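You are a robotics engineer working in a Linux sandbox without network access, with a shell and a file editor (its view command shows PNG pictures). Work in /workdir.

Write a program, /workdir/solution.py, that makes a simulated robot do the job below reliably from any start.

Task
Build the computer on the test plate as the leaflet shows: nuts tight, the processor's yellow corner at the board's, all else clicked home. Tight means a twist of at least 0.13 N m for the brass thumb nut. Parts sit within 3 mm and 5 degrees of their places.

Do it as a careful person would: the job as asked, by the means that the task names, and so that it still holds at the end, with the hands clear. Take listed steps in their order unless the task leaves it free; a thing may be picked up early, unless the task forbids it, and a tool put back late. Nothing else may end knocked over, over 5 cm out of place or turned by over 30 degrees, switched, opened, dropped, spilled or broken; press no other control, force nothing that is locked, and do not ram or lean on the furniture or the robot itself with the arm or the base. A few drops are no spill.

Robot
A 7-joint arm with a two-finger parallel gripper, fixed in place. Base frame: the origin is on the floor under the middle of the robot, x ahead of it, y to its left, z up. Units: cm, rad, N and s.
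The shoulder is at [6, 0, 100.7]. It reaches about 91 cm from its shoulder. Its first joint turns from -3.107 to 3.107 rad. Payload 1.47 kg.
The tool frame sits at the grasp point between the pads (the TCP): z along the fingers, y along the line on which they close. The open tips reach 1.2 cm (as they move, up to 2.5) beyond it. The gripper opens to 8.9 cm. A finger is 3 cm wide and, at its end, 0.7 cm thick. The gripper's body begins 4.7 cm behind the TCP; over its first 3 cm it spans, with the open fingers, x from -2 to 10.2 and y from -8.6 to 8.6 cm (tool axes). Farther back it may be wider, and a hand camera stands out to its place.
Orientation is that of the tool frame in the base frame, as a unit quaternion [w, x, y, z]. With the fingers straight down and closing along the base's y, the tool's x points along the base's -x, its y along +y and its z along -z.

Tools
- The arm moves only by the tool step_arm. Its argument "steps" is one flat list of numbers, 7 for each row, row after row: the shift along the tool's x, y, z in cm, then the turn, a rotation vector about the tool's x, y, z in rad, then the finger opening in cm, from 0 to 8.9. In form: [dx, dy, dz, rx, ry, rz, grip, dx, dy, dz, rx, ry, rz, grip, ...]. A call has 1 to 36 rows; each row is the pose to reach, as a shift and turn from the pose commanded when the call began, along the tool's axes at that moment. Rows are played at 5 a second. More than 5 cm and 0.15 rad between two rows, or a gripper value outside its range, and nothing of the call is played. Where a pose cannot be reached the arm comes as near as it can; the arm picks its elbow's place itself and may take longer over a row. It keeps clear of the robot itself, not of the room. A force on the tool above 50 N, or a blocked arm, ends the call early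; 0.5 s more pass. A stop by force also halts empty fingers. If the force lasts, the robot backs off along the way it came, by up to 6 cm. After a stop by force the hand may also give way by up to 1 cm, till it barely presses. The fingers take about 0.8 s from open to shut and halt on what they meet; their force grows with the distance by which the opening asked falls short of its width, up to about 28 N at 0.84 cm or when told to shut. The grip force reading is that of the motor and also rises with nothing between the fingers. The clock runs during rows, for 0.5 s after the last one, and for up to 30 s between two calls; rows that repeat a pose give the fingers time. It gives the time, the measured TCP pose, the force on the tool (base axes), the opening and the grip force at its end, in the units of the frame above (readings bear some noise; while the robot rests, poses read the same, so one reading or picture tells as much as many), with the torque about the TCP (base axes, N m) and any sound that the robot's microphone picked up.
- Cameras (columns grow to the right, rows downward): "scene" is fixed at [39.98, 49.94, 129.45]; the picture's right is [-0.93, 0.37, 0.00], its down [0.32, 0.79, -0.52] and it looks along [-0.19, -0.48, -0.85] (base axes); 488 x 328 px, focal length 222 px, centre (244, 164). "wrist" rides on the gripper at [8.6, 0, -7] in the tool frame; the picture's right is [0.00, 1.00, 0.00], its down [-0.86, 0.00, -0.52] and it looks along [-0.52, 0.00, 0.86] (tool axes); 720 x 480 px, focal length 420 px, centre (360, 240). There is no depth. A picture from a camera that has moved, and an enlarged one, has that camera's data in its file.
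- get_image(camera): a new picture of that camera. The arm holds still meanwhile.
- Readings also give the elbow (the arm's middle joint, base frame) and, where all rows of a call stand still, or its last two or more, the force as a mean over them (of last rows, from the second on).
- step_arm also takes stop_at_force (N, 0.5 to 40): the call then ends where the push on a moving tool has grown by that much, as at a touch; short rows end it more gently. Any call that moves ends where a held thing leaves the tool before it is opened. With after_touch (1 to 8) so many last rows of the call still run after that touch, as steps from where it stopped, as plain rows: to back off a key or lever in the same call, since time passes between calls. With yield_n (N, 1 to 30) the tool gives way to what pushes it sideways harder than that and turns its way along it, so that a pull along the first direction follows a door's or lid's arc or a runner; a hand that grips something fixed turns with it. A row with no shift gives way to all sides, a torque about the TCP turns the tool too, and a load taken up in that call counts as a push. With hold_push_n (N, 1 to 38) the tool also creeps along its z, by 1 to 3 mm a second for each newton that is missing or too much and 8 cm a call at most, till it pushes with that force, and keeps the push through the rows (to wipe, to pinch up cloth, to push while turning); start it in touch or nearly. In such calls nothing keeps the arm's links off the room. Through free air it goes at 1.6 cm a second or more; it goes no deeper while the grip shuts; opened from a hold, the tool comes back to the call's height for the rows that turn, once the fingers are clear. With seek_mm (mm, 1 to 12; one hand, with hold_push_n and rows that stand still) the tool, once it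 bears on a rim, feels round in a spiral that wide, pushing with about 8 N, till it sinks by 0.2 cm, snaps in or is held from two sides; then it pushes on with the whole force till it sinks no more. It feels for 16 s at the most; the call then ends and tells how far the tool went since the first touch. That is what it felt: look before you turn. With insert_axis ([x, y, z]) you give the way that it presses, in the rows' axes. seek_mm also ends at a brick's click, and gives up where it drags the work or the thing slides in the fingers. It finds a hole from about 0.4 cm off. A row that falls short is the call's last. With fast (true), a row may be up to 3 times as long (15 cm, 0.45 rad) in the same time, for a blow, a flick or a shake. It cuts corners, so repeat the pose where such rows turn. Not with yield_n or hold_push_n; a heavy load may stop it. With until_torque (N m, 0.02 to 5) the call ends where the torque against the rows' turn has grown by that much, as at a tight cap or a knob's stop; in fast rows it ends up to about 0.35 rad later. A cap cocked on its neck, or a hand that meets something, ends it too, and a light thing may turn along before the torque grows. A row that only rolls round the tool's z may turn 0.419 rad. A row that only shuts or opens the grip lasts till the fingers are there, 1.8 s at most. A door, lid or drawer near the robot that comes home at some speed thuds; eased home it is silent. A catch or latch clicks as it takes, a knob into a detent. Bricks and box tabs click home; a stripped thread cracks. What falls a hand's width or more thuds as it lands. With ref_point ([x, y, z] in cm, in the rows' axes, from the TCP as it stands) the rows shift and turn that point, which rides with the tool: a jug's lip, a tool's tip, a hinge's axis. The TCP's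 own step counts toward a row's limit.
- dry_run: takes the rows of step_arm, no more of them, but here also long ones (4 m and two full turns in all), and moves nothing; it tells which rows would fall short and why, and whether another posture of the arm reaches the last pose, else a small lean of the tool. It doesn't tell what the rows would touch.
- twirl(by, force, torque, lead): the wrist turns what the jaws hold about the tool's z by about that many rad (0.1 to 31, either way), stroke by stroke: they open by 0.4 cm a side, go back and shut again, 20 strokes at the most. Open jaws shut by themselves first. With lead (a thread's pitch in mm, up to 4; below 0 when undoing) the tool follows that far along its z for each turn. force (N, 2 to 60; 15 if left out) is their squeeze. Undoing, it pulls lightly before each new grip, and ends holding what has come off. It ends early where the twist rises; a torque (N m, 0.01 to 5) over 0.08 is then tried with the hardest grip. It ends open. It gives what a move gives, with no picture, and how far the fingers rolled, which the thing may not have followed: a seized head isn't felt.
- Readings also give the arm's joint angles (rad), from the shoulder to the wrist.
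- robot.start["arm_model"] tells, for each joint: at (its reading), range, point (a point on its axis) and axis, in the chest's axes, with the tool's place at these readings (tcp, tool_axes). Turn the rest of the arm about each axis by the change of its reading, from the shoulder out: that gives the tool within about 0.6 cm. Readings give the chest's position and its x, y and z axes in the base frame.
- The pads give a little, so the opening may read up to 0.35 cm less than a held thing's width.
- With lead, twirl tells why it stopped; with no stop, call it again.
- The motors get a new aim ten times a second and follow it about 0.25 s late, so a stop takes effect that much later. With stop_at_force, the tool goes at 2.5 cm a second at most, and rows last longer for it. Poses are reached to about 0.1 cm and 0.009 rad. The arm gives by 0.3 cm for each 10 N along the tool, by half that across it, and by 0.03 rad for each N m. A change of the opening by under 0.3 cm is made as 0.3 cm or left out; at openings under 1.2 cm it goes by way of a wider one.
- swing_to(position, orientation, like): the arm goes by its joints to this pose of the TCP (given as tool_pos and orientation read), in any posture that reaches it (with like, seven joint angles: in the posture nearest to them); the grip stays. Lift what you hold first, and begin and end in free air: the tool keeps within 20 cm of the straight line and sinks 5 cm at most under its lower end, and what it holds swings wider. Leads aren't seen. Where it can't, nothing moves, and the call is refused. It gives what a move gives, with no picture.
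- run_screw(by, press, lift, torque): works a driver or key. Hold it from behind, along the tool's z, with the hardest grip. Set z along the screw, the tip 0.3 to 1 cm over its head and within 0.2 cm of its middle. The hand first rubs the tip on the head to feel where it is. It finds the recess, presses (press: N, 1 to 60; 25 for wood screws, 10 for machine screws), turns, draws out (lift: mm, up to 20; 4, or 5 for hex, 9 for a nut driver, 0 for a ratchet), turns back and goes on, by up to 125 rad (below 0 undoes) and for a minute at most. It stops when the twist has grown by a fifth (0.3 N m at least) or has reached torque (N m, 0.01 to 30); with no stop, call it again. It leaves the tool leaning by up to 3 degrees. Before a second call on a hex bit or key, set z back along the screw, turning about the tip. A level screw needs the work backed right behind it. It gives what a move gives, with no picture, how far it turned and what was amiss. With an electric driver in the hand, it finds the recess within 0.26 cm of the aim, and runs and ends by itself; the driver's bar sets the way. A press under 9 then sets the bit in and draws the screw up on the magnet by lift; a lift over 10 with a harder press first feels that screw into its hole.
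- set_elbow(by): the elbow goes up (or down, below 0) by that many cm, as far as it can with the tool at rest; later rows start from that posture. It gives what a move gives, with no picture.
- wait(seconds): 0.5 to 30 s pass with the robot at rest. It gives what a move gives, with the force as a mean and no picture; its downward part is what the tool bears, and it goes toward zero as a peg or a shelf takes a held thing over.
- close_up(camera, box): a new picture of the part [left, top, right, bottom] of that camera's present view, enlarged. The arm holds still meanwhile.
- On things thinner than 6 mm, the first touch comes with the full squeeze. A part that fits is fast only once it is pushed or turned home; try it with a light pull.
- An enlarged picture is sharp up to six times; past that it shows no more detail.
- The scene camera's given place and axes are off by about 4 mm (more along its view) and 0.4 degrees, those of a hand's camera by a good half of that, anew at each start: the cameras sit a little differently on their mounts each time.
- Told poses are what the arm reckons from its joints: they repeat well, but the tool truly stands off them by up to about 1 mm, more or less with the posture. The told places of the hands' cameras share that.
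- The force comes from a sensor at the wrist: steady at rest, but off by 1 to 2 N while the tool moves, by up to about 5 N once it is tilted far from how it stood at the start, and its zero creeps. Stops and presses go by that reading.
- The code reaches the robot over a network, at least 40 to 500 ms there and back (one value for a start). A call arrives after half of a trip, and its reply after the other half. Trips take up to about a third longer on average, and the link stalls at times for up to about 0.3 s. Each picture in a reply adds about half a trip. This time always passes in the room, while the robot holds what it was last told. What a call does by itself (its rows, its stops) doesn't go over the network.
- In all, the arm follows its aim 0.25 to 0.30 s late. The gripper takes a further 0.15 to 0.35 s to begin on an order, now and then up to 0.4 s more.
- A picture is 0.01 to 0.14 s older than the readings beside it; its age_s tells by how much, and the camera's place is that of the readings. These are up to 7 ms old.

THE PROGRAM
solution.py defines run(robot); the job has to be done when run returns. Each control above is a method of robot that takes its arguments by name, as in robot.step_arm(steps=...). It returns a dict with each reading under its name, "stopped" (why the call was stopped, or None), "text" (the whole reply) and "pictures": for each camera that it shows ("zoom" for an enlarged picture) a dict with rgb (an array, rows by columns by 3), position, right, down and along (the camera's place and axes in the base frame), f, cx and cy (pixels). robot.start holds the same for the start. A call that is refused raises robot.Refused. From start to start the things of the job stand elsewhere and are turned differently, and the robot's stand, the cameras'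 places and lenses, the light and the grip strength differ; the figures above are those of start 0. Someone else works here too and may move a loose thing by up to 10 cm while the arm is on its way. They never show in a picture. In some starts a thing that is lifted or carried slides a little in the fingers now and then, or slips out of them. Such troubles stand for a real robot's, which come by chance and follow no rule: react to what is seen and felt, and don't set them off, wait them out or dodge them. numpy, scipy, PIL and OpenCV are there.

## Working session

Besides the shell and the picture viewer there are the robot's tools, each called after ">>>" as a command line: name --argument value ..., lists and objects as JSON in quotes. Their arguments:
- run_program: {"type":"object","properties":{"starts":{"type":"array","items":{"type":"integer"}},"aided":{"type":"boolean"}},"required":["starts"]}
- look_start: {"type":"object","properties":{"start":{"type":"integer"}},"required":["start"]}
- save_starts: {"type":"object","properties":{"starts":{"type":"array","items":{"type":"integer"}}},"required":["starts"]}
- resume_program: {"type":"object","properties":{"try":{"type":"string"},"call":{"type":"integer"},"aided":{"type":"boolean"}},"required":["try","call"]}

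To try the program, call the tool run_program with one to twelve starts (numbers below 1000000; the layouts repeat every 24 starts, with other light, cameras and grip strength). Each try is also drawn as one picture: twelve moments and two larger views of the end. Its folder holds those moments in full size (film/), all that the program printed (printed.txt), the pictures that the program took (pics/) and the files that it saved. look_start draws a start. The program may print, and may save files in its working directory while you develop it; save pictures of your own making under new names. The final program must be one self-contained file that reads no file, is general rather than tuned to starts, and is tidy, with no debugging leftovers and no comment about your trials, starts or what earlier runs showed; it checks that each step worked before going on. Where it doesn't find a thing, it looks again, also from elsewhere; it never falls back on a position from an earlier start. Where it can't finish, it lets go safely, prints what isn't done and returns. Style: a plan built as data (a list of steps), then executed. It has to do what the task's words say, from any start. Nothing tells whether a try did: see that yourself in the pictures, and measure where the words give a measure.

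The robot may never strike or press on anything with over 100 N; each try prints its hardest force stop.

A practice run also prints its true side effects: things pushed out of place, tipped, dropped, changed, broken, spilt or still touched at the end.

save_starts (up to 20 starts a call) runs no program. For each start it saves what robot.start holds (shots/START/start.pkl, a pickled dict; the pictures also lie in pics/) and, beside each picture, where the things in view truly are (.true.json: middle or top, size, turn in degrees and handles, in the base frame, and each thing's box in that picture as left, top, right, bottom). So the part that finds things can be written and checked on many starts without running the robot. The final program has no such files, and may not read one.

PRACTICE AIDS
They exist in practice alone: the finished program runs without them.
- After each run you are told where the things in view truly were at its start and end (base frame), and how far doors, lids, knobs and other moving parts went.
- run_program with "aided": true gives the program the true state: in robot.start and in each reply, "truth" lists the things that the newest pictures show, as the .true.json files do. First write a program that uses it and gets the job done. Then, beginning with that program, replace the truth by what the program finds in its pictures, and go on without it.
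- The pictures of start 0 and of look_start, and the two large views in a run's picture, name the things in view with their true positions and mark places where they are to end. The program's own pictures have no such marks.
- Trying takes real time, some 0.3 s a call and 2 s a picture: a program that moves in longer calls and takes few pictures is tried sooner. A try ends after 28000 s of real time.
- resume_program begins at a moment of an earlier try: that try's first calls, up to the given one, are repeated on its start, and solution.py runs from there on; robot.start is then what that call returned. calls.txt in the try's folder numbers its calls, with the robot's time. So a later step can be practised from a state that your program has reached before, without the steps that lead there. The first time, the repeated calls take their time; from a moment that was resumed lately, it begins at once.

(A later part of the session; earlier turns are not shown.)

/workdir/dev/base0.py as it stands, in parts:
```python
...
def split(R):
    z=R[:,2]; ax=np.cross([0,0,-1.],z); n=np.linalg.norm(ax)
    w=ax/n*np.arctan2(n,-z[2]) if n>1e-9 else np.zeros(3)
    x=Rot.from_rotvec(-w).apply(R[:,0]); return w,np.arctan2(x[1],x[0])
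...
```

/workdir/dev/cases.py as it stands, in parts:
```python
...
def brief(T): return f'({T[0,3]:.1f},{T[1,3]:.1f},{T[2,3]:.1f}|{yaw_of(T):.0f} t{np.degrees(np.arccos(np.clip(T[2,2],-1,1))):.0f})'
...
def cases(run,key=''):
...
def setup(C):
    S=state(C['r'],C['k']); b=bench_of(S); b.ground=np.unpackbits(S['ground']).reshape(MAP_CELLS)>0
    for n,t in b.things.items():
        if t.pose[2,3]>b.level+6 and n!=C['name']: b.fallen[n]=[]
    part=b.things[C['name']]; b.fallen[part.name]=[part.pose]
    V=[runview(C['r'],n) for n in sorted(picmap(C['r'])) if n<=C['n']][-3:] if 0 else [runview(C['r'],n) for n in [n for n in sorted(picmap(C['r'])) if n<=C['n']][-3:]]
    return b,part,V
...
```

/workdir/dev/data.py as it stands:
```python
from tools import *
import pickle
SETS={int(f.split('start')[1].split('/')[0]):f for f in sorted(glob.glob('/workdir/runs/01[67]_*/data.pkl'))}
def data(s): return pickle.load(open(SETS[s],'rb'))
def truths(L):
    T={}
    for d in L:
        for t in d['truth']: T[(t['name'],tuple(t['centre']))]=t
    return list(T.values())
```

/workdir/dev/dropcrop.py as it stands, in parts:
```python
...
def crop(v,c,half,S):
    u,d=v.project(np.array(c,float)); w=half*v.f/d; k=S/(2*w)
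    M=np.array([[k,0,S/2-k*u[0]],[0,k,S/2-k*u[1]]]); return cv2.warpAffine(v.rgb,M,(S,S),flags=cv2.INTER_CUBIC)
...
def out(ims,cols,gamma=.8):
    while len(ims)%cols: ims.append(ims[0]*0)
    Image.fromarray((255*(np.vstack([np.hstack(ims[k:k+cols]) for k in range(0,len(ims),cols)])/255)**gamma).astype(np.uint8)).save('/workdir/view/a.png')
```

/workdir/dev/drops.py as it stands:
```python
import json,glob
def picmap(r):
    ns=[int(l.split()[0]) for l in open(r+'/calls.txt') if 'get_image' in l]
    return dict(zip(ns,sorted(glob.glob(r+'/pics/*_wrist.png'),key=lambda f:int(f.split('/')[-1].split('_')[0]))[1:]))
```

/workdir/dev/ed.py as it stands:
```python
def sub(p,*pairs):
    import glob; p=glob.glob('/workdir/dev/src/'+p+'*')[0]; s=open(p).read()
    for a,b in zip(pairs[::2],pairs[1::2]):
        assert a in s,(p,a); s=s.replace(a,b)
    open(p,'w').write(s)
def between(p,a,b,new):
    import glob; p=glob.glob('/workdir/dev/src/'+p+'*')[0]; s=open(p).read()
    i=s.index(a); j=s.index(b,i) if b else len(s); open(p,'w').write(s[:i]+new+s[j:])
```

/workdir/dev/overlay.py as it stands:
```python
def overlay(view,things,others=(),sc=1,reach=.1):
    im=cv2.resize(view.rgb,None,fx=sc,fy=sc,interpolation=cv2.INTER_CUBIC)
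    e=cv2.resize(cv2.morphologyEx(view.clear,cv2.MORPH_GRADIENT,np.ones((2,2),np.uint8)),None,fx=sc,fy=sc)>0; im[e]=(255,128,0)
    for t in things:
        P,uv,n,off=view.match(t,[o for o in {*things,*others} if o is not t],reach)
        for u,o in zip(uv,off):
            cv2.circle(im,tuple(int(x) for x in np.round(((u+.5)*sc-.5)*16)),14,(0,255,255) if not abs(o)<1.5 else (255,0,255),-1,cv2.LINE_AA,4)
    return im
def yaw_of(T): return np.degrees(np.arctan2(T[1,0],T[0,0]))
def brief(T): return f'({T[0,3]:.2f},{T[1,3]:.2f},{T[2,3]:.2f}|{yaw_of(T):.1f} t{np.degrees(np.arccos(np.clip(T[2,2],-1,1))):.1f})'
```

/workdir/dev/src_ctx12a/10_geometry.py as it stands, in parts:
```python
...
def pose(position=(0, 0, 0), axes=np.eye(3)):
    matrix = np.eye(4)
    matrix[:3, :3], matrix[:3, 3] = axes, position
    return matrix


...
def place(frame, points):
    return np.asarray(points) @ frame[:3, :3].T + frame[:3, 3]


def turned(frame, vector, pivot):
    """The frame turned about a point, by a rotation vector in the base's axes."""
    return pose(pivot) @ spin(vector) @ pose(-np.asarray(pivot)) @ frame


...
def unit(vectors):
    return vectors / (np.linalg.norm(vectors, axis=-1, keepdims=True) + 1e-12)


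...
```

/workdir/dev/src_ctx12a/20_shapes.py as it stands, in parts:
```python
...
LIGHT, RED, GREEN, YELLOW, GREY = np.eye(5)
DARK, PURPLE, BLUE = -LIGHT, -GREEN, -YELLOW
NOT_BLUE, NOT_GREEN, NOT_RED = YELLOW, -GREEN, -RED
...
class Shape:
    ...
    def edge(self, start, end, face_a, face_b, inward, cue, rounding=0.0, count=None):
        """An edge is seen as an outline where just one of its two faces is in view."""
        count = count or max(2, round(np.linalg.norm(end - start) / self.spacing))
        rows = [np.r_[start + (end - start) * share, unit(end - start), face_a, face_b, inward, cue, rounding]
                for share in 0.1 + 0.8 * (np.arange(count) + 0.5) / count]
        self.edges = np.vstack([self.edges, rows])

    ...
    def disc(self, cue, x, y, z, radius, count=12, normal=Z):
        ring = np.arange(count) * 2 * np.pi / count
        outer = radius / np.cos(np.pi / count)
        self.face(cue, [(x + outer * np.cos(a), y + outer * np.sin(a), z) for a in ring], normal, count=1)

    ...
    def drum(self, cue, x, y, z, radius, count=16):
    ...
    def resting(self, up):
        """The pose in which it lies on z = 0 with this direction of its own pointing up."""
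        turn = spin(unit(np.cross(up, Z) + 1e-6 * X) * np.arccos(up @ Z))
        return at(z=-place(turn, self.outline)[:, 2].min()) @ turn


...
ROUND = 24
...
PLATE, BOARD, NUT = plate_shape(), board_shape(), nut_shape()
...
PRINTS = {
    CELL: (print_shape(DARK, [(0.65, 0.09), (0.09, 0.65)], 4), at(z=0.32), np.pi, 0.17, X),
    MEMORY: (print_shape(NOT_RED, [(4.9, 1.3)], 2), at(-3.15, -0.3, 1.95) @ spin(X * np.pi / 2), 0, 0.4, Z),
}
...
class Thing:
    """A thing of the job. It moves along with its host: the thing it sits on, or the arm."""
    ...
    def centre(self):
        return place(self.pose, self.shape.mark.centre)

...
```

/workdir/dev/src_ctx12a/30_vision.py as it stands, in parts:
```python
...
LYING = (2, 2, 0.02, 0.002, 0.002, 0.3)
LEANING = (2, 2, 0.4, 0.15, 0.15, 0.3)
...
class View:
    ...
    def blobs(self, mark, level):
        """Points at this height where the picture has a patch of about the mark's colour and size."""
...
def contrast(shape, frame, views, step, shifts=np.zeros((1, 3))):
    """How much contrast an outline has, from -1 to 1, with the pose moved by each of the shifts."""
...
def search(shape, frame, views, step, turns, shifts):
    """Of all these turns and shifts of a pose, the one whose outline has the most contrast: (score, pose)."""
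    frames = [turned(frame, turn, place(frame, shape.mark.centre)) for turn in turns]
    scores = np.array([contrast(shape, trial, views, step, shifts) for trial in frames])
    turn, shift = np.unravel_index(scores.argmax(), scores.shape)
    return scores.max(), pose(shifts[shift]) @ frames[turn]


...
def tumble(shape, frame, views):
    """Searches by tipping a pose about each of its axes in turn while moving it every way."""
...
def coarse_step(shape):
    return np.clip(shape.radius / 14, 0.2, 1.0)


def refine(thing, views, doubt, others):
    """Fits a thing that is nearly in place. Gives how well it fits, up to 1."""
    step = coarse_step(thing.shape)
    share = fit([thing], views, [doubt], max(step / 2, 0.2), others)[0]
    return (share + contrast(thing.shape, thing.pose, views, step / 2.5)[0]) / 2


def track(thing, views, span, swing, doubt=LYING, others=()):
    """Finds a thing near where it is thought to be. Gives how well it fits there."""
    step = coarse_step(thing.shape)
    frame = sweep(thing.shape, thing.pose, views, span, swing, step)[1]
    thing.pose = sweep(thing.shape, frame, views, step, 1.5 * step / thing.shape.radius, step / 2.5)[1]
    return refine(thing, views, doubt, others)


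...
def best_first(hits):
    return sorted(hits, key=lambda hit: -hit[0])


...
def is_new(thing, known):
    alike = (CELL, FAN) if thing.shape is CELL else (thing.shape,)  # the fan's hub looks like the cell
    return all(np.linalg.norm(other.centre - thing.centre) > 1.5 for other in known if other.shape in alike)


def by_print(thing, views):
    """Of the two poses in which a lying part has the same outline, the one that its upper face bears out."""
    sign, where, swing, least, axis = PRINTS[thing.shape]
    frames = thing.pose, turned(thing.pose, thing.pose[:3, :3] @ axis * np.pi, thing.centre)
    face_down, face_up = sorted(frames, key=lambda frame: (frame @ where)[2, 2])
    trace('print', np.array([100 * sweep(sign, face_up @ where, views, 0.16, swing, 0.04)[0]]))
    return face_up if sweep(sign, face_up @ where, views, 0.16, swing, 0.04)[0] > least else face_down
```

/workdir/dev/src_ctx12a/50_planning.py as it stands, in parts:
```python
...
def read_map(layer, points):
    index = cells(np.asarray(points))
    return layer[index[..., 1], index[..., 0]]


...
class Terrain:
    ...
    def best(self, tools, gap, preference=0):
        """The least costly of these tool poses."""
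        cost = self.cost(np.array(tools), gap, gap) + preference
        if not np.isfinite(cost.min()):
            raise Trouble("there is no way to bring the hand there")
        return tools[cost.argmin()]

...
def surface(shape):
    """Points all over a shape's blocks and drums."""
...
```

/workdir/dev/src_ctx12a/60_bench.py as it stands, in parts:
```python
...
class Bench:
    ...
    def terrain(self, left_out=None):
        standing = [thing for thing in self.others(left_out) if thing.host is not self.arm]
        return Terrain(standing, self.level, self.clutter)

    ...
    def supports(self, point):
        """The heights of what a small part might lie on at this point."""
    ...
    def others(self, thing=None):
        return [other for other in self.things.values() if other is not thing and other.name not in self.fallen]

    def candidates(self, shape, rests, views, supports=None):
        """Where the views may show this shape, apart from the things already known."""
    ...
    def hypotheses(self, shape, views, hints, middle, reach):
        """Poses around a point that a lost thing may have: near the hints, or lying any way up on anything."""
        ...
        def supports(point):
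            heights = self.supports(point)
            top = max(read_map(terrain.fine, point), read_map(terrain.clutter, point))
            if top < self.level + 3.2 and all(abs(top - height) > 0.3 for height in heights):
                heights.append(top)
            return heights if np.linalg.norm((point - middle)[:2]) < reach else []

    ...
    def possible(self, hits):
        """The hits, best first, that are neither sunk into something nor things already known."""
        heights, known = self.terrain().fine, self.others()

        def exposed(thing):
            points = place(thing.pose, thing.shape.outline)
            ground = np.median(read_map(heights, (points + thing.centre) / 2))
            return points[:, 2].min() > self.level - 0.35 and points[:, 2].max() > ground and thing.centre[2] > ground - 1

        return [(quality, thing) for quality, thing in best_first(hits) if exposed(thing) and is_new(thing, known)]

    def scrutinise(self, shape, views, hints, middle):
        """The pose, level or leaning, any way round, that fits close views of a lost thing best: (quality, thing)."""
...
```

View /workdir/view/a.png

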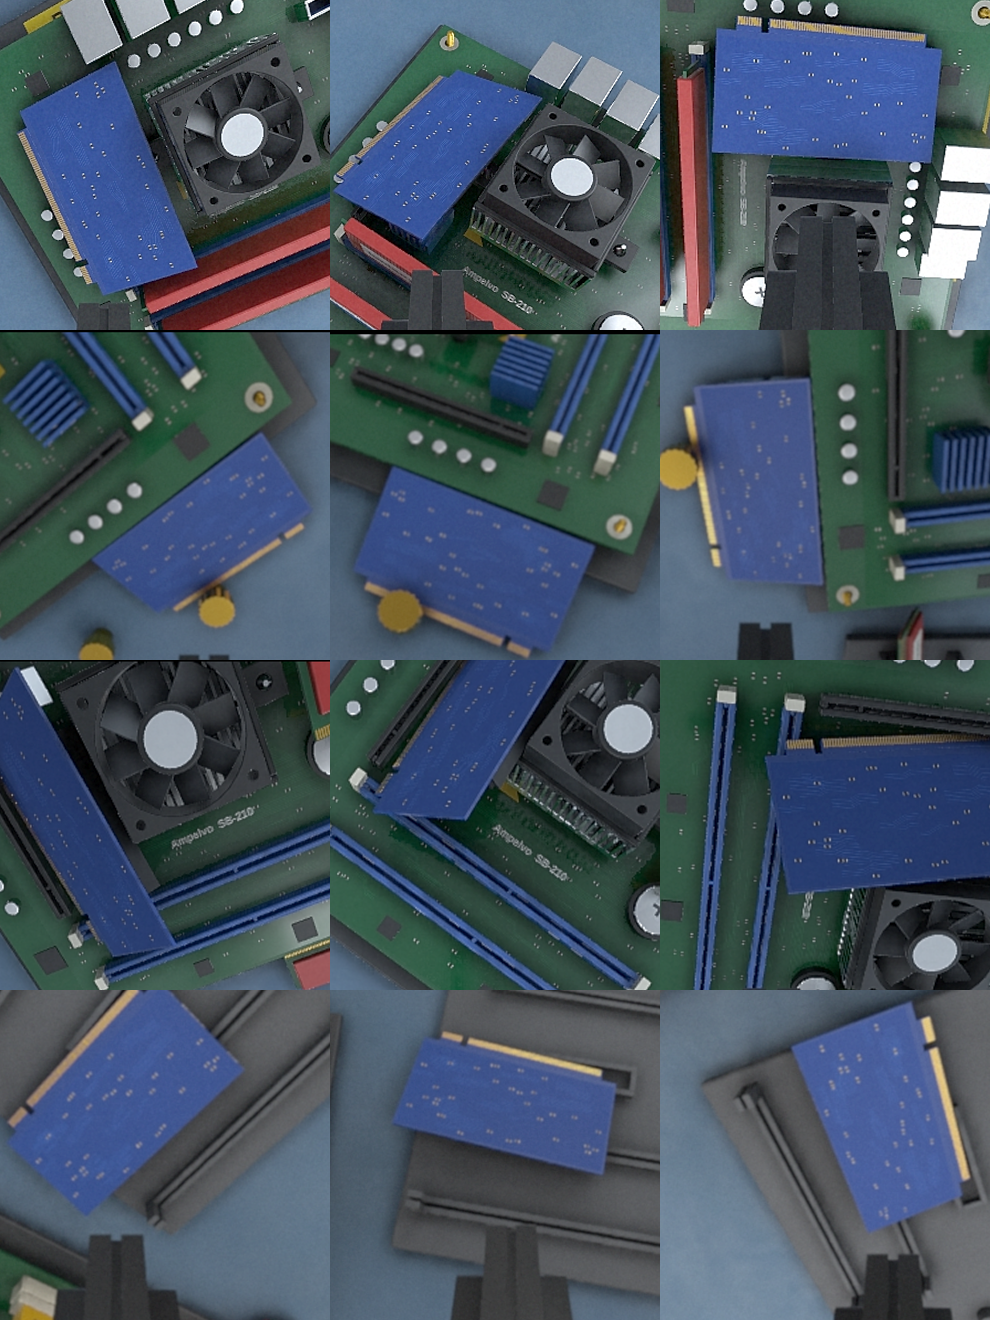

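```bash
cd /workdir/dev; cat ed.py lib.py; python3 - <<'E'
from ed import sub
sub('20','''    for side in (X, -X):
        shape.edge(0.08 * side + (0, -4, 0.36), 0.08 * side + (0, 4, 0.36), side, 0 * X, Z, BLUE, count=8)
''','''    for side, (z, cue) in product((X, -X), ((0.02, YELLOW + LIGHT / 2), (0.36, BLUE))):
        shape.edge(0.08 * side + (0, -4, z), 0.08 * side + (0, 4, z), side, 0 * X, Z, cue, count=12)
''')
E
(python3 t_resc.py 055_ 0 127:1091 128:1446 134:1219 130:1515 126:828 130:734 128:1117 128:148 & python3 t_resc.py 055_ 1 127:1091 128:1446 134:1219 130:1515 126:828 130:734 128:1117 128:148; wait)
```

```text
def sub(p,*pairs):
    import glob; p=glob.glob('/workdir/dev/src/'+p+'*')[0]; s=open(p).read()
    for a,b in zip(pairs[::2],pairs[1::2]):
        assert a in s,(p,a); s=s.replace(a,b)
    open(p,'w').write(s)
def between(p,a,b,new):
    import glob; p=glob.glob('/workdir/dev/src/'+p+'*')[0]; s=open(p).read()
    i=s.index(a); j=s.index(b,i) if b else len(s); open(p,'w').write(s[:i]+new+s[j:])
"""loads src/*.py into one namespace for offline tests"""
import glob,sys,time
from data import *
for f in sorted(glob.glob('/workdir/dev/'+__import__('os').environ.get('SRC','src')+'/*.py')): exec(compile(open(f).read(),f,'exec'))
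def trace(*a,**k): pass
def show(*a,**k): pass
exec(open('/workdir/dev/overlay.py').read())
def V0(p,m,gap=0):
    ax=np.array([p['right'],p['down'],p['along']]).T
    return View(p,np.array(p['position'])-ax@CAMERA[:3,:3].T@CAMERA[:3,3],gap,m)
126:828 heat sink 29.0 NONE
128:148 first nut q0.61 t0/140 plan cost 4/3 w1.8 o2.8 d0.90 [-0.1 -0.2 -0.3] 1224 5s
127:1091 graphics card q0.82 t74/75 - cost 11/5 w5.8 o6.8 d0.60 [-0.5 -0.3 -0.6] 570 7s
128:1117 second memory q0.53 t13/150 - cost 6/4 w0.6 o1.6 d1.80 [0.  0.2 1.4] 2972 4s
128:1446 graphics card q0.76 t73/74 - NO RESCUE 8s
130:734 heat sink 21.0 NONE
134:1219 graphics card q0.82 t76/77 - cost 5/4 w5.8 o6.8 d1.30 [-0.2  0.2 -1.8] 1700 8s
130:1515 graphics card q0.41 t90/44 - cost 12/11 w5.8 o6.8 d0.25 [ 0.2 -0.2  0.9] 1064 7s
```

```bash
cd /workdir/dev; cat > t_k.py <<'E'
from cases import *
ims=[]
for C in cases('055_'):
    if C['id'] in sys.argv[1:]:
        b,part,V=setup(C); print(C['id'],C['tilt'],C['c']+C['err'],b.level); ims+=[crop(v,C['c'],max(3,part.shape.radius*1.4),300) for v in V]
        mark=part.shape.mark
        print([[np.round(p-C['c']-C['err'],1) for p in v.blobs(mark,C['c'][2]+mark.centre[2]/2) if np.linalg.norm(p-C['c'])<8] for v in V])
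        b.possible=lambda h:best_first(h)
        print([(round(q,2),brief(t.pose)) for q,t in b.hypotheses(part.shape,V,[],C['c']+C['err'],part.shape.radius+1)[:4]])
out(ims,6)
E
python3 t_k.py 126:828 130:734 128:1117 128:148
```

```text
126:828 29.0 [54.32 -4.08 76.1 ] 74.02999615891837
[[array([ 7.4, -0.3,  1.4])], [], [array([ 6.8, -1.8,  1.4])]]
[]
128:148 140.0 [75.3  31.5  76.56] 74.0288996002903
[[array([-0. , -0.1,  0.4]), array([-3.4,  4.1,  0.4])], [array([ 0.2, -0. ,  0.4])], [array([-3.3,  4.3,  0.4]), array([-0. , -0.1,  0.4]), array([-7.5, -2.2,  0.4]), array([-5.9,  4.2,  0.4])]]
[(np.float64(0.56), '(75.2,31.8,76.2|-3 t0)'), (np.float64(0.52), '(75.5,31.0,74.8|-12 t0)'), (np.float64(0.52), '(75.5,31.0,74.8|4 t0)'), (np.float64(0.43), '(74.5,32.4,77.1|133 t90)')]
128:1117 150.0 [61.21  8.46 77.69] 74.0288996002903
[[array([ 2.1, -3.8,  1.3]), array([-0.4, -5.1,  1.3]), array([ 1.9, -2.5,  1.3])], [array([-1.6, -3.7,  1.3]), array([-1.5, -3. ,  1.3])], [array([1.4, 1.2, 1.3])]]
[(np.float64(0.32), '(60.4,10.0,75.1|92 t90)'), (np.float64(0.31), '(60.4,8.8,75.1|92 t90)'), (np.float64(0.25), '(62.7,7.2,75.2|92 t90)'), (np.float64(0.24), '(62.8,6.8,75.2|92 t90)')]
130:734 21.0 [46.49 20.05 76.4 ] 73.99716267792783
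[[], [], [array([-3.4,  3.5,  1.4])]]
[]
```

View /workdir/view/a.png

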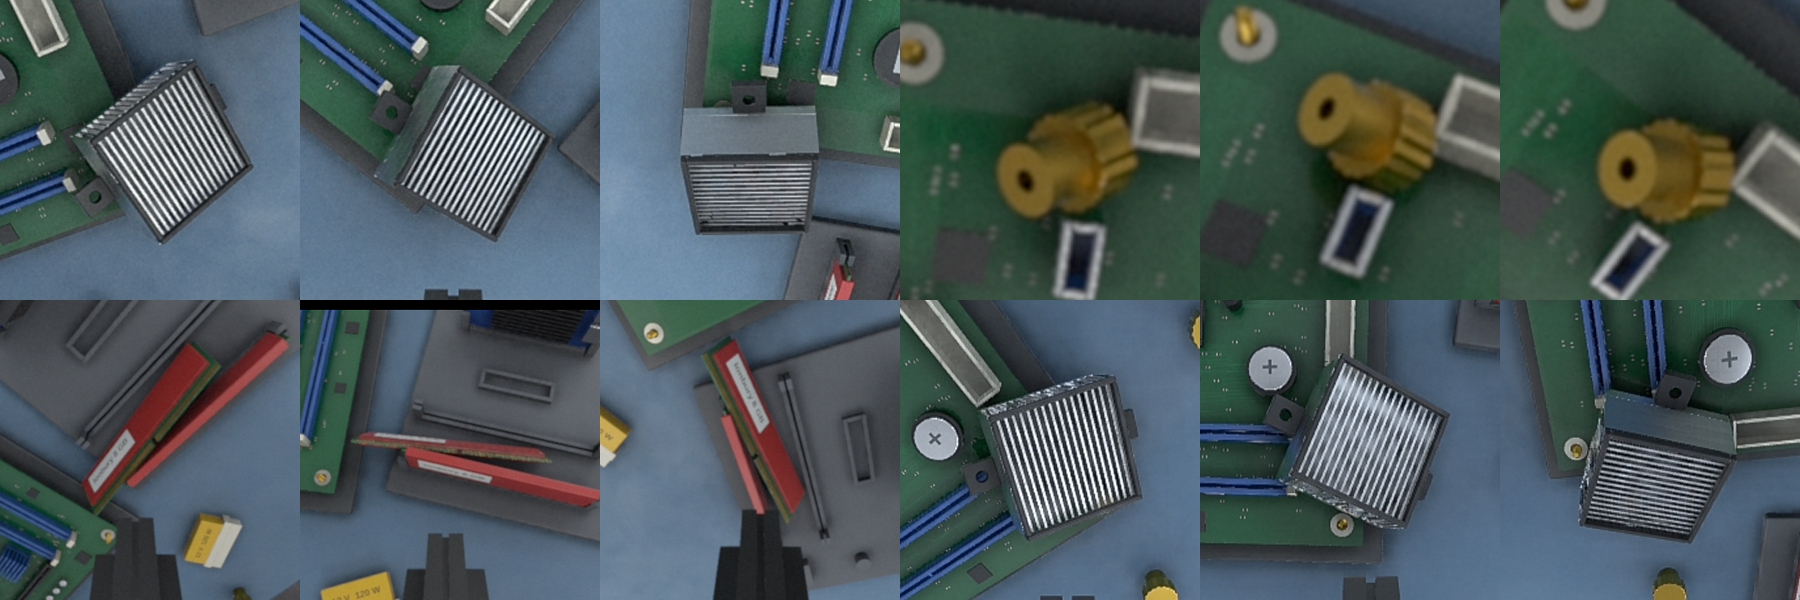

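```bash
cd /workdir/dev; python3 - <<'E'
from ed import sub
sub('30','''def fit(things, views''','''def somersaults(shape, frame, views):
    """The likeliest of the poses that lie far round one of this pose's axes."""
    step = 1.5 * coarse_step(shape)
    shifts = step * np.array(list(product(range(-2, 3), repeat=3)))
    trials = [search(shape, frame, views, step, [axis * eighths * np.pi / 4], shifts)
              for axis, eighths in product(frame[:3, :3].T[:2 if shape.symmetry == ROUND else 3], range(1, 8))]
    return [tumble(shape, trial, views) for _, trial in best_first(trials)[:6]]


def fit(things, views''')
sub('60','''        for (_, best), axis in product(best_first(hits)[:2], range(3)):
            twin = Thing("", shape, turned(best.pose, np.pi * best.pose[:3, axis], best.centre))
            hits.append((refine(twin, views, LEANING, self.others()) - 0.06, twin))
''','''        for _, best in best_first(hits)[:2]:
            frames = [turned(best.pose, np.pi * axis, best.centre) for axis in best.pose[:3, :3].T]
            twins = [Thing("", shape, frame) for frame in frames + somersaults(shape, best.pose, views)]
            hits += [(refine(twin, views, LEANING, self.others()) - 0.06, twin) for twin in twins]
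''')
E
cat > t_sc.py <<'E'
from cases import *
for i,C in enumerate(c for r in sys.argv[1].split(',') for c in cases(r) if (not sys.argv[3:] and 8<c['tilt']<175 and abs(c['tilt']-90)>3) or c['id'] in sys.argv[3:] or sys.argv[3:]==['all']):
    if i%2!=int(sys.argv[2]): continue
    b,part,V=setup(C); t0=time.time()
    H=b.scrutinise(part.shape,V,[],C['c']+C['err'])
    if not H: print(C['id'],part.name[:12],C['tilt'],'NONE'); continue
    q,g=H[0]; part.pose=by_print(g,V) if g.shape in PRINTS else g.pose
    t=np.degrees(np.arccos(np.clip(part.pose[2,2],-1,1)))
    if abs(t-C['tilt'])>6 or q<.6: print(C['id'],part.name[:13],'q%.2f t%.0f/%.0f'%(q,t,C['tilt']),'%.0fs'%(time.time()-t0),flush=True)
    else: print('.',end='',flush=True)
E
(python3 t_sc.py 055_ 0 all > /tmp/a0 & python3 t_sc.py 055_ 1 all > /tmp/a1; wait); cat /tmp/a0 /tmp/a1
```

```text
...........127:625 second memory q0.85 t175/6 14s
...128:187 first nut q0.80 t0/180 9s
...128:1117 second memory q0.62 t160/150 13s
.........130:734 heat sink 21.0 NONE
..130:1515 graphics card q0.41 t90/44 10s
.131:548 coin cell 95.0 NONE
........134:664 first memory  q0.44 t90/70 12s
.......126:828 heat sink 29.0 NONE
.........128:148 first nut q0.61 t0/140 9s
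......128:1446 graphics card q0.76 t106/74 12s
........130:960 first memory  q0.43 t90/112 12s
........133:219 motherboard q0.73 t176/0 12s
......
```

```bash
cd /workdir/dev; cat dropcrop.py | head -30; cat > t_k.py <<'E'
from cases import *
ims=[]
def tr(*a):
    if a[0]=='scrutinised': print(a[1])
lib.trace=tr
for C in cases(sys.argv[1]):
    if C['id'] in sys.argv[2:]:
        b,part,V=setup(C); print(C['id'],C['tilt'],C['c']+C['err'],b.level)
        H=b.scrutinise(part.shape,V,[],C['c']+C['err'])
        for v in V:
            if H: v.rgb=overlay(v,[H[0][1]],b.others())
            ims.append(crop(v,C['c'],max(2,part.shape.radius*1.1),400))
out(ims,3)
E
python3 t_k.py 055_ 127:625 128:187 128:1446
```

```text
from lib import *
from drops import *
import gzip
from PIL import Image
KEY={'coin cell':'coin cell','processor':'processor','dongle':'purple licence dongle','first memory module':'red memory module','second memory module':'red memory module','graphics card':'blue graphics card','first nut':'brass thumb nut','second nut':'brass thumb nut','third nut':'brass thumb nut','power module':'yellow power module','heat sink':'heat sink','fan':'processor fan'}
def load_pic(f):
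    p=json.load(open(f[:-4]+'.json')); p['rgb']=np.array(Image.open(f).convert('RGB')); return p
def state(r,k=0): return pickle.load(gzip.open(sorted(glob.glob(r+'/state*.pkl'))[k]))
def case(s,name,run='025'):
    r=f'/workdir/runs/{run}_start{s}'; S=state(r); pm=picmap(r)
    rec=[x for x in json.load(open(r+'/drops.json')) if x['name']==name][0]
    V=[View(load_pic(pm[p['n']]),p['tcp'],p['gap'],S['mount']) for p in rec['pics']]
    p0=[p for n,sh,p,h in S['things'] if n==name][0]
    T=[t for p in rec['pics'] for t in p['truth'] if t['name']==KEY[name]]
    t=min(T,key=lambda t:np.linalg.norm(np.array(t['centre'])-p0[:3,3]))
    return V,t,S
def crop(v,c,half,S):
    u,d=v.project(np.array(c,float)); w=half*v.f/d; k=S/(2*w)
    M=np.array([[k,0,S/2-k*u[0]],[0,k,S/2-k*u[1]]]); return cv2.warpAffine(v.rgb,M,(S,S),flags=cv2.INTER_CUBIC)
if __name__=='__main__':
    rows=[]
    for k in (0,1,2):
        rows.append(np.hstack([crop(case(s,'coin cell')[0][k],case(s,'coin cell')[1]['centre'],2.2,200) for s in (4,9,11,12,18)]+[crop(case(s,'processor')[0][k],case(s,'processor')[1]['centre'],3,200) for s in (12,)]))
    rows.append(np.hstack([crop(case(s,n)[0][2],case(s,n)[1]['centre'],h,400) for s,n,h in ((18,'graphics card',7),(11,'second memory module',7.5),(9,'dongle',3))]))
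    Image.fromarray((255*(np.vstack(rows)/255)**.75).astype(np.uint8)).save('/workdir/view/a.png')
    print(case(18,'graphics card')[1]); print(case(18,'coin cell')[1])
def runview(r,n,mount=None):
    r='/workdir/runs/'+r if '/' not in r else r
    L=[l for l in open(r+'/mycalls.txt') if int(l.split()[0])<n][-1]
    tcp=eval(L.split(' p=')[1].split(']')[0]+']'); gap=float(L.split(' g=')[1].split('/')[0])
127:625 6.0 [65.92  7.56 76.01] 74.03660070870025
[(0.85, '(65.9,7.1,79.8|-86 t175)'), (0.85, '(65.9,7.1,79.8|-86 t175)'), (0.84, '(66.0,7.5,76.0|94 t6)')]
128:187 180.0 [75.4  31.8  76.16] 74.0288996002903
[(0.8, '(75.4,31.8,75.5|12 t0)'), (0.79, '(75.2,31.7,75.6|45 t9)'), (0.79, '(75.1,31.7,75.6|65 t10)')]
128:1446 74.0 [57.08 22.67 76.  ] 74.0288996002903
[(0.76, '(57.5,22.7,76.1|1 t106)'), (0.76, '(51.5,22.5,74.4|4 t73)'), (0.76, '(51.5,22.5,74.4|4 t73)')]
```

View /workdir/view/a.png

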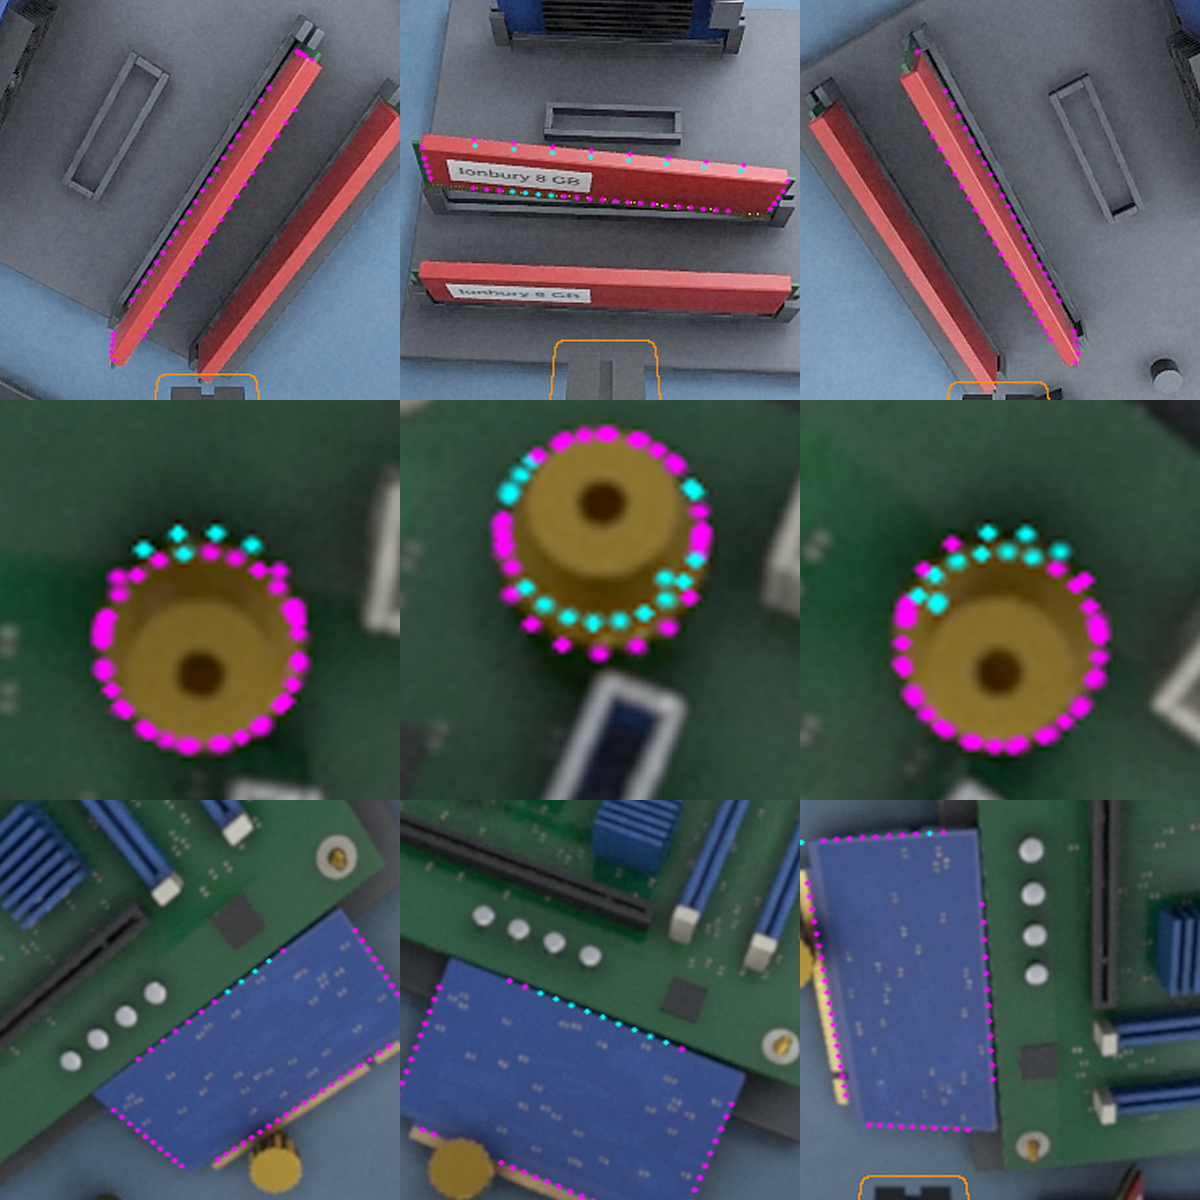

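```bash
cd /workdir/dev; python3 - <<'E'
from ed import sub
sub('60','''        return [(quality, thing) for quality, thing in best_first(hits) if exposed(thing) and is_new(thing, known)]
''','''        def buried(thing):
            points = place(thing.pose, surface(thing.shape)[::7])
            return (points[:, 2] < read_map(heights, points) - 0.45).mean()

        return sorted([(quality, thing) for quality, thing in hits if exposed(thing) and is_new(thing, known)],
                      key=lambda hit: 0.6 * buried(hit[1]) - hit[0])
''','''        for _, best in best_first(hits)[:2]:
''','''        for _, best in self.possible(hits)[:2 * (len(shape.rests) > 1)]:
''','''self.others()) - 0.06, twin) for twin''','''self.others()) - 0.08, twin) for twin''')
E
python3 t_k.py 055_ 128:148 130:1515 134:664 128:187
```

```text
128:148 140.0 [75.3  31.5  76.56] 74.0288996002903
[(0.61, '(75.2,31.7,76.1|6 t0)'), (0.57, '(75.3,31.7,76.1|-170 t2)'), (0.56, '(75.2,31.8,76.2|-3 t0)')]
128:187 180.0 [75.4  31.8  76.16] 74.0288996002903
[(0.8, '(75.4,31.8,75.5|12 t0)'), (0.78, '(75.1,31.8,75.6|6 t10)'), (0.77, '(75.2,31.7,75.6|45 t9)')]
130:1515 44.0 [54.09 34.17 78.02] 73.99716267792783
[(0.37, '(48.7,30.2,82.2|1 t159)'), (0.26, '(51.8,31.4,81.1|-80 t96)'), (0.41, '(52.2,31.1,77.2|15 t90)')]
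134:664 70.0 [44.7  18.65 74.6 ] 73.97604947330827
[(0.44, '(44.8,18.8,75.9|92 t90)'), (0.4, '(44.9,18.9,76.1|92 t90)'), (0.39, '(44.8,18.3,75.9|-87 t90)')]
```

View /workdir/view/a.png

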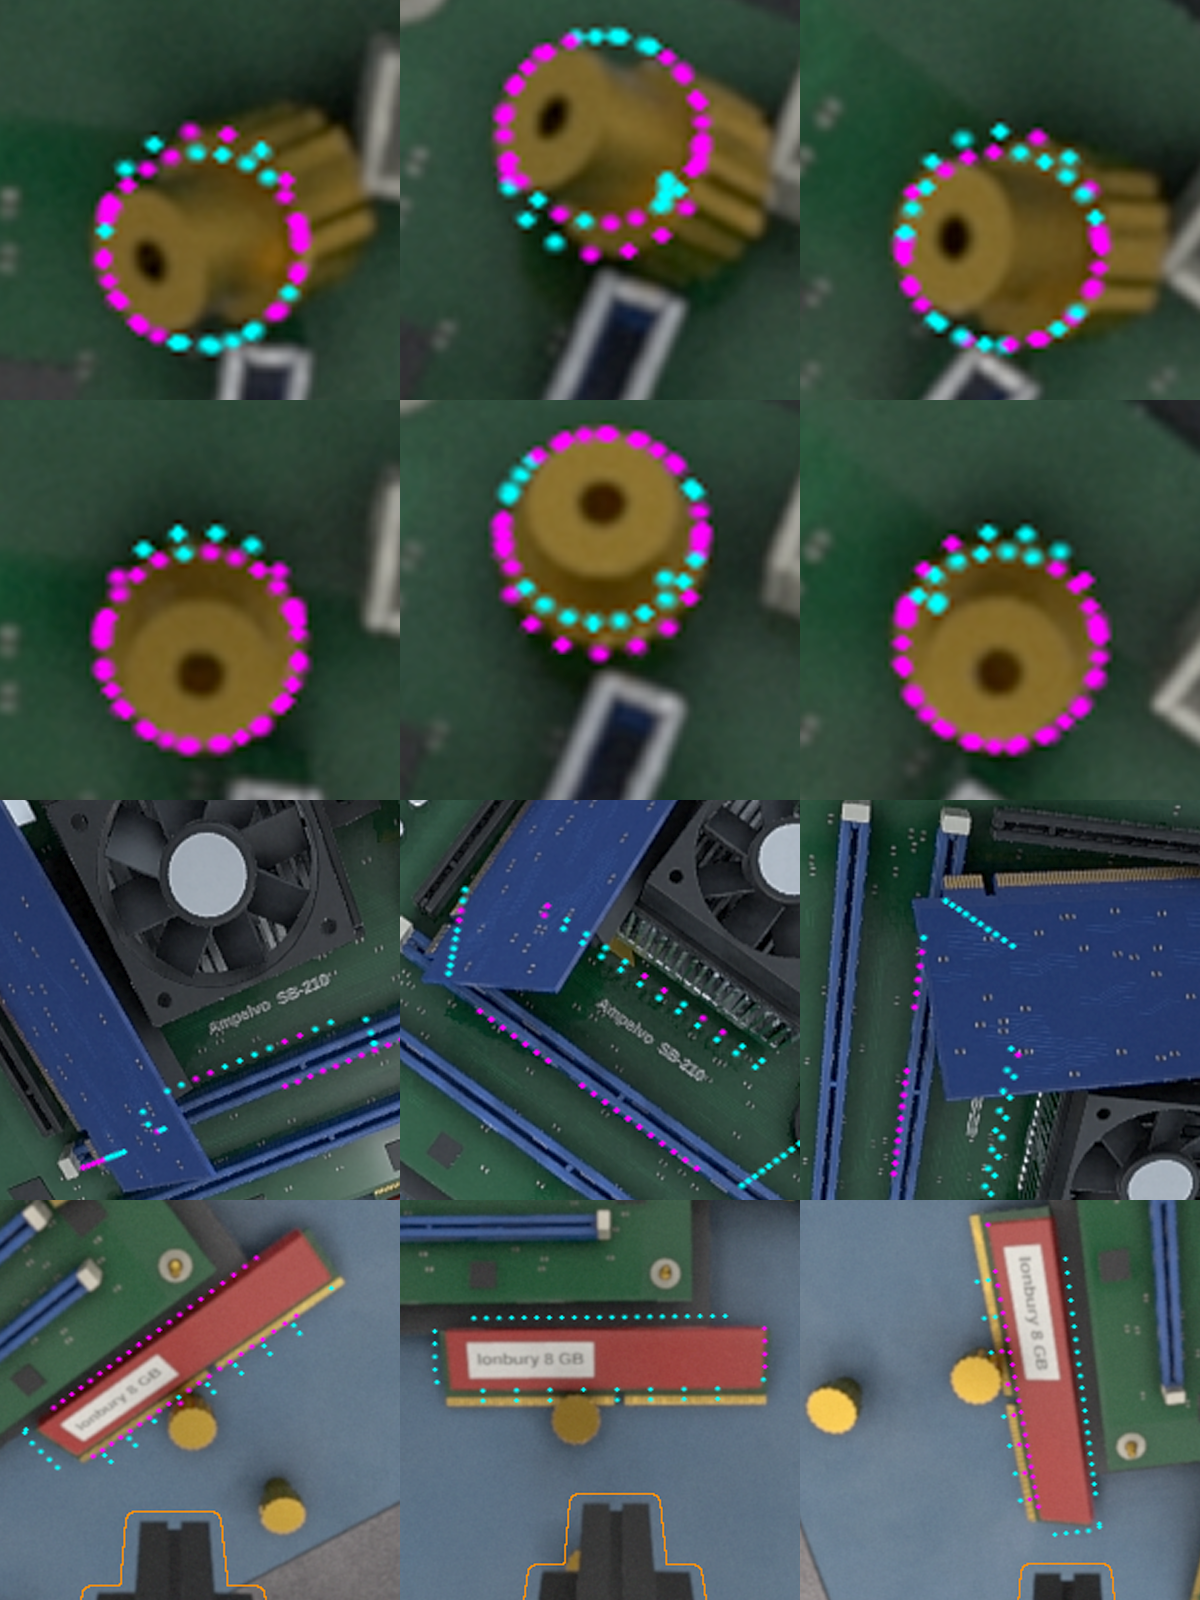

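```bash
cd /workdir/dev; cat > t_k2.py <<'E'
from cases import *
ims=[]
for C in cases('055_'):
    if C['id']=='128:187':
        b,part,V=setup(C)
        t=Thing('',NUT,pose((75.4,31.8,b.level+2.16))@NUT.resting(-Z)); print(track(t,V,.6,0,LYING,b.others()),brief(t.pose),fit([t],V,[LYING],.2,b.others()),contrast(NUT,t.pose,V,.08))
        print(b.supports(t.centre),b.level,b.things['motherboard'].pose[2,3],read_map(b.terrain().fine,t.centre))
        print([(round(q,2),brief(t.pose)) for q,t in b.hypotheses(NUT,V,[],t.centre,2.5)])
        for v in V: v.rgb=overlay(v,[t],b.others()); ims.append(crop(v,t.centre,2,400))
out(ims,3)
E
python3 t_k2.py
```

```text
0.6422557191985646 (75.4,31.8,78.3|-13 t180) [np.float64(0.6076555023923444)] [0.702]
[np.float64(74.84349296282359), np.float64(76.20312945203474)] 74.0288996002903 76.19959989988054 76.20313
[(np.float64(0.66), '(75.4,31.8,78.3|-8 t180)'), (np.float64(0.57), '(75.6,31.9,76.2|9 t0)'), (np.float64(0.68), '(75.4,31.8,74.9|-6 t0)'), (np.float64(0.45), '(74.0,31.1,77.1|111 t90)'), (np.float64(0.29), '(76.1,32.2,77.1|29 t90)'), (np.float64(0.4), '(74.3,31.4,75.8|48 t90)'), (np.float64(0.37), '(76.6,32.5,75.8|46 t90)'), (np.float64(0.47), '(75.1,31.6,76.9|5 t180)'), (np.float64(0.41), '(75.9,32.0,76.9|10 t180)')]
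```

```bash
cd /workdir/dev; python3 - <<'E'
from ed import sub,between
sub('20','''    shape.drum(NOT_BLUE, 0, 0, (1.18, 2.08), 0.91)
''','''    shape.edges = shape.edges[shape.edges[:, 2] < 1.17]
    shape.drum(NOT_BLUE, 0, 0, (1.18, 2.08), 0.91)
''','''    shape.disc(DARK, 0, 0, 0, 0.19, count=24, normal=-Z)
''','''    shape.disc(DARK, 0, 0, 0, 0.19, count=24, normal=-Z)
    shape.disc(LIGHT, 0, 0, 0, 0.62, count=16, normal=-Z)
''')
between('30','def somersaults','def fit(things','')
sub('60','''            frames = [turned(best.pose, np.pi * axis, best.centre) for axis in best.pose[:3, :3].T]
            twins = [Thing("", shape, frame) for frame in frames + somersaults(shape, best.pose, views)]
''','''            twins = [Thing("", shape, turned(best.pose, np.pi * axis, best.centre)) for axis in best.pose[:3, :3].T]
''','''        return self.possible(hits + self.candidates(shape, shape.rests, views, supports))
''','''        leans = [unit(one + other) for one, other in combinations(shape.rests, 2) if one @ other == 0 and reach < np.inf]
        return self.possible(hits + self.candidates(shape, [*shape.rests, *leans], views, supports))
''','shape.radius + 1)[:5]','shape.radius + 1)[:6]')
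sub('10','import cycle, product','import combinations, cycle, product')
E
python3 t_k2.py | head -1; (python3 t_sc.py 055_ 0 all > /tmp/a0 & python3 t_sc.py 055_ 1 all > /tmp/a1; wait); cat /tmp/a0 /tmp/a1
```

```text
0.6865180565500546 (75.4,31.8,78.3|-6 t180) [np.float64(0.6340425531914894)] [0.728]
...............128:187 first nut q0.80 t0/180 5s
...128:1117 second memory q0.76 t21/150 11s
.........130:734 heat sink 21.0 NONE
....131:548 coin cell 95.0 NONE
........134:664 first memory  q0.44 t90/70 12s
.......126:828 heat sink 29.0 NONE
.........................130:960 first memory  q0.43 t90/112 12s
...............
```

```bash
cd /workdir/dev; python3 t_k2.py >/dev/null
```

```text
(no output)
```

View /workdir/view/a.png

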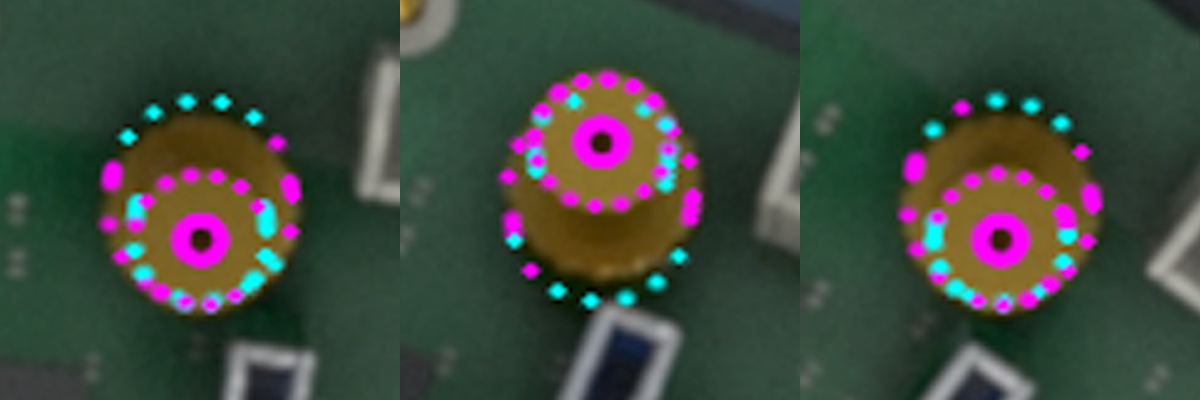

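```bash
cd /workdir/dev; python3 - <<'E'
from ed import sub,between
sub('60','points) - 0.45).mean()','points) - 0.3).mean()','0.6 * buried(hit[1]) - hit[0]','buried(hit[1]) - hit[0]')
E
python3 t_sc.py 055_ 0 128:187; echo; grep -nE "coin cell|grip|feel|move|print" ../runs/055_start126/log.txt | awk -F'[][ ]' '$2>340 && $2<700' | grep -vE "refit|held|hover|confirm|trouble|found" | cut -d: -f2- | cut -c1-190 | head -50
```

```text
.
[348 593] plan coin cell to 0 cost 1.950 2.017 ahead 0.000 direct 3.967
[348 593] move [50.3  -0.61 78.35 -0.   -0.    0.08] [56.2  -0.07 79.22 -0.    0.   -0.42] 2.000 True 0.000 False
[354 602] feel -0.015
[361 610] grip 1.960 2.000 [ 0.01 -0.    0.05] [0.55 0.22 0.63]
[367 619] TROUBLE coin cell DROPPED
[373 626] LOST coin cell
[395 658] print [4.88]
[396 658]    see FOUND coin cell (36.52,-22.06,74.35|0.0 t180.0)  true-est=[-0.02 -0.04  0.01] yaw=98.0 tilt=180
[396 658] plan coin cell to 7 cost 2.001 0.000 ahead 36.835 direct inf
[396 658] move [37.66 -0.63 76.54  0.   -0.    0.1 ] [67.68  0.33 76.54 -0.    0.   -0.07] 2.000 False 0.000 False
[403 675] feel -0.001
[410 683] grip 0.000 2.000 [-0.11  0.02 -0.2 ] [0.22 1.01 4.05]
[410 683] TROUBLE coin cell the coin cell is not between the fingers as it should be
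[417 691] LOST coin cell
[439 720]    see FOUND coin cell (36.26,-22.61,74.35|-30.0 t180.0)  true-est=[-0.06  0.01  0.01] yaw=91.0 tilt=180
[439 720] plan coin cell to 7 cost 2.016 0.000 ahead 36.837 direct inf
[439 720] move [37.77 -0.64 76.54  0.    0.   -0.41] [67.68  0.33 76.54 -0.    0.   -0.07] 2.000 False 0.000 False
[446 738] feel -0.012
[453 747] grip 0.000 2.000 [-0.09 -0.01 -0.22] [0.59 0.73 3.79]
[453 747] TROUBLE coin cell the coin cell is not between the fingers as it should be
[460 754] LOST coin cell
[482 785] print [4.9]
[483 785]    see FOUND coin cell (35.56,-23.20,74.35|-60.0 t180.0)  true-est=[-0.06  0.    0.01] yaw=112.0 tilt=180
[483 785] plan coin cell to 7 cost 2.044 0.000 ahead 36.836 direct inf
[483 785] move [37.58 -0.67 76.54  0.    0.    0.67] [67.68  0.33 76.54 -0.    0.   -0.07] 2.000 False 0.000 False
[489 803] feel -0.013
[496 812] grip 0.000 2.000 [-0.02  0.13 -0.21] [-0.07 -0.44  4.29]
[496 812] TROUBLE coin cell the coin cell is not between the fingers as it should be
[503 821] LOST coin cell
[525 852]    see FOUND coin cell (35.63,-22.79,74.35|0.0 t180.0)  true-est=[-0.03 -0.01  0.01] yaw=118.0 tilt=180
[525 852] plan coin cell to 7 cost 2.084 0.000 ahead 36.840 direct inf
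[525 852] move [37.38 -0.66 76.54  0.    0.   -0.91] [67.68  0.33 76.54 -0.    0.   -0.07] 2.000 False 0.000 False
[532 872] feel 0.005
[539 881] grip 0.000 2.000 [-0.08 -0.02 -0.19] [0.37 0.56 3.08]
[539 881] TROUBLE coin cell the coin cell is not between the fingers as it should be
[546 888] LOST coin cell
[567 920] print [5.47]
[568 920]    see FOUND coin cell (34.72,-22.95,74.35|-90.0 t180.0)  true-est=[-0.02  0.05  0.01] yaw=121.0 tilt=180
[568 920] plan coin cell to 7 cost 2.001 0.000 ahead 36.840 direct inf
[568 920] move [36.76 -0.67 76.54  0.    0.   -0.11] [67.68  0.33 76.54 -0.    0.   -0.07] 2.000 False 0.000 False
[575 938] feel -0.011
[582 947] grip 0.000 2.000 [-0.    0.07 -0.21] [-0.68  0.02  4.67]
[582 947] TROUBLE coin cell the coin cell is not between the fingers as it should be
[589 956] LOST coin cell
[611 987]    see FOUND coin cell (35.29,-22.51,74.35|-45.0 t180.0)  true-est=[0.01 0.01 0.01] yaw=125.0 tilt=180
[611 987] plan coin cell to 7 cost 2.139 0.000 ahead 36.843 direct inf
[611 987] move [36.94 -0.66 76.54  0.    0.    1.18] [67.68  0.33 76.54 -0.    0.   -0.07] 2.000 False 0.000 False
[617 1004] feel -0.012
[624 1013] grip 0.000 2.000 [-0.05  0.01 -0.2 ] [-0.03  0.64  5.4 ]
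[624 1013] TROUBLE coin cell the coin cell is not between the fingers as it should be
```

```bash
cd /workdir/dev; cat > flips.py <<'E'
import re,glob,sys,numpy as np
for r in sorted(f for k in sys.argv[1:] for f in glob.glob(f'/workdir/runs/{k}_*')):
    last=None; mv=None
    for l in open(r+'/log.txt'):
        m=re.search(r'\] move \[(.*?)\] \[(.*?)\] (\S+)',l)
        if m: mv=(np.array(m[1].split(),float),np.array(m[2].split(),float),l.split()[0])
        if 'TROUBLE' in l: mv=None
        m=re.search(r'see FOUND (processor|coin cell|.* nut) .*tilt=(.*)',l)
        if m:
            if last and last[0]==m[1] and last[1]>150 and mv and np.hypot(*mv[0][3:5])>.5: print(r[-12:],mv[2],m[1][:9],'pick',mv[0][[0,3,4,5]],'rel',mv[1][[0,2,3,4,5]],'->',m[2])
            last=(m[1],float(m[2]))
E
python3 flips.py 04? 05? 2>&1 | tail -40
```

```text
/040_start15 [472 processor pick [47.48  0.89  0.55  2.13] rel [50.21 79.73 -0.47  0.63  0.64] -> 0
/053_start15 [507 coin cell pick [ 5.495e+01  2.000e-02 -1.050e+00  2.000e-02] rel [50.37 78.98 -0.47  0.63  0.64] -> 180
/053_start15 [560 coin cell pick [45.86 -0.11 -1.04 -0.11] rel [50.37 78.98 -0.47  0.63  0.64] -> 0
055_start128 [390 processor pick [64.35  0.69 -0.79  0.72] rel [52.24 79.78 -0.3   0.73  0.39] -> 180
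055_start128 [475 processor pick [64.38  0.69 -0.79  0.72] rel [52.24 79.78 -0.3   0.73  0.39] -> 180
055_start128 [567 processor pick [64.37  0.68 -0.79  0.71] rel [52.24 79.78 -0.3   0.73  0.39] -> 180
056_start135 [475 processor pick [41.7   0.06 -0.96  0.06] rel [50.39 80.85 -0.52  0.7   0.64] -> 180
056_start135 [527 processor pick [44.07 -0.34 -0.99 -0.33] rel [50.34 79.85 -0.47  0.63  0.64] -> 0
```

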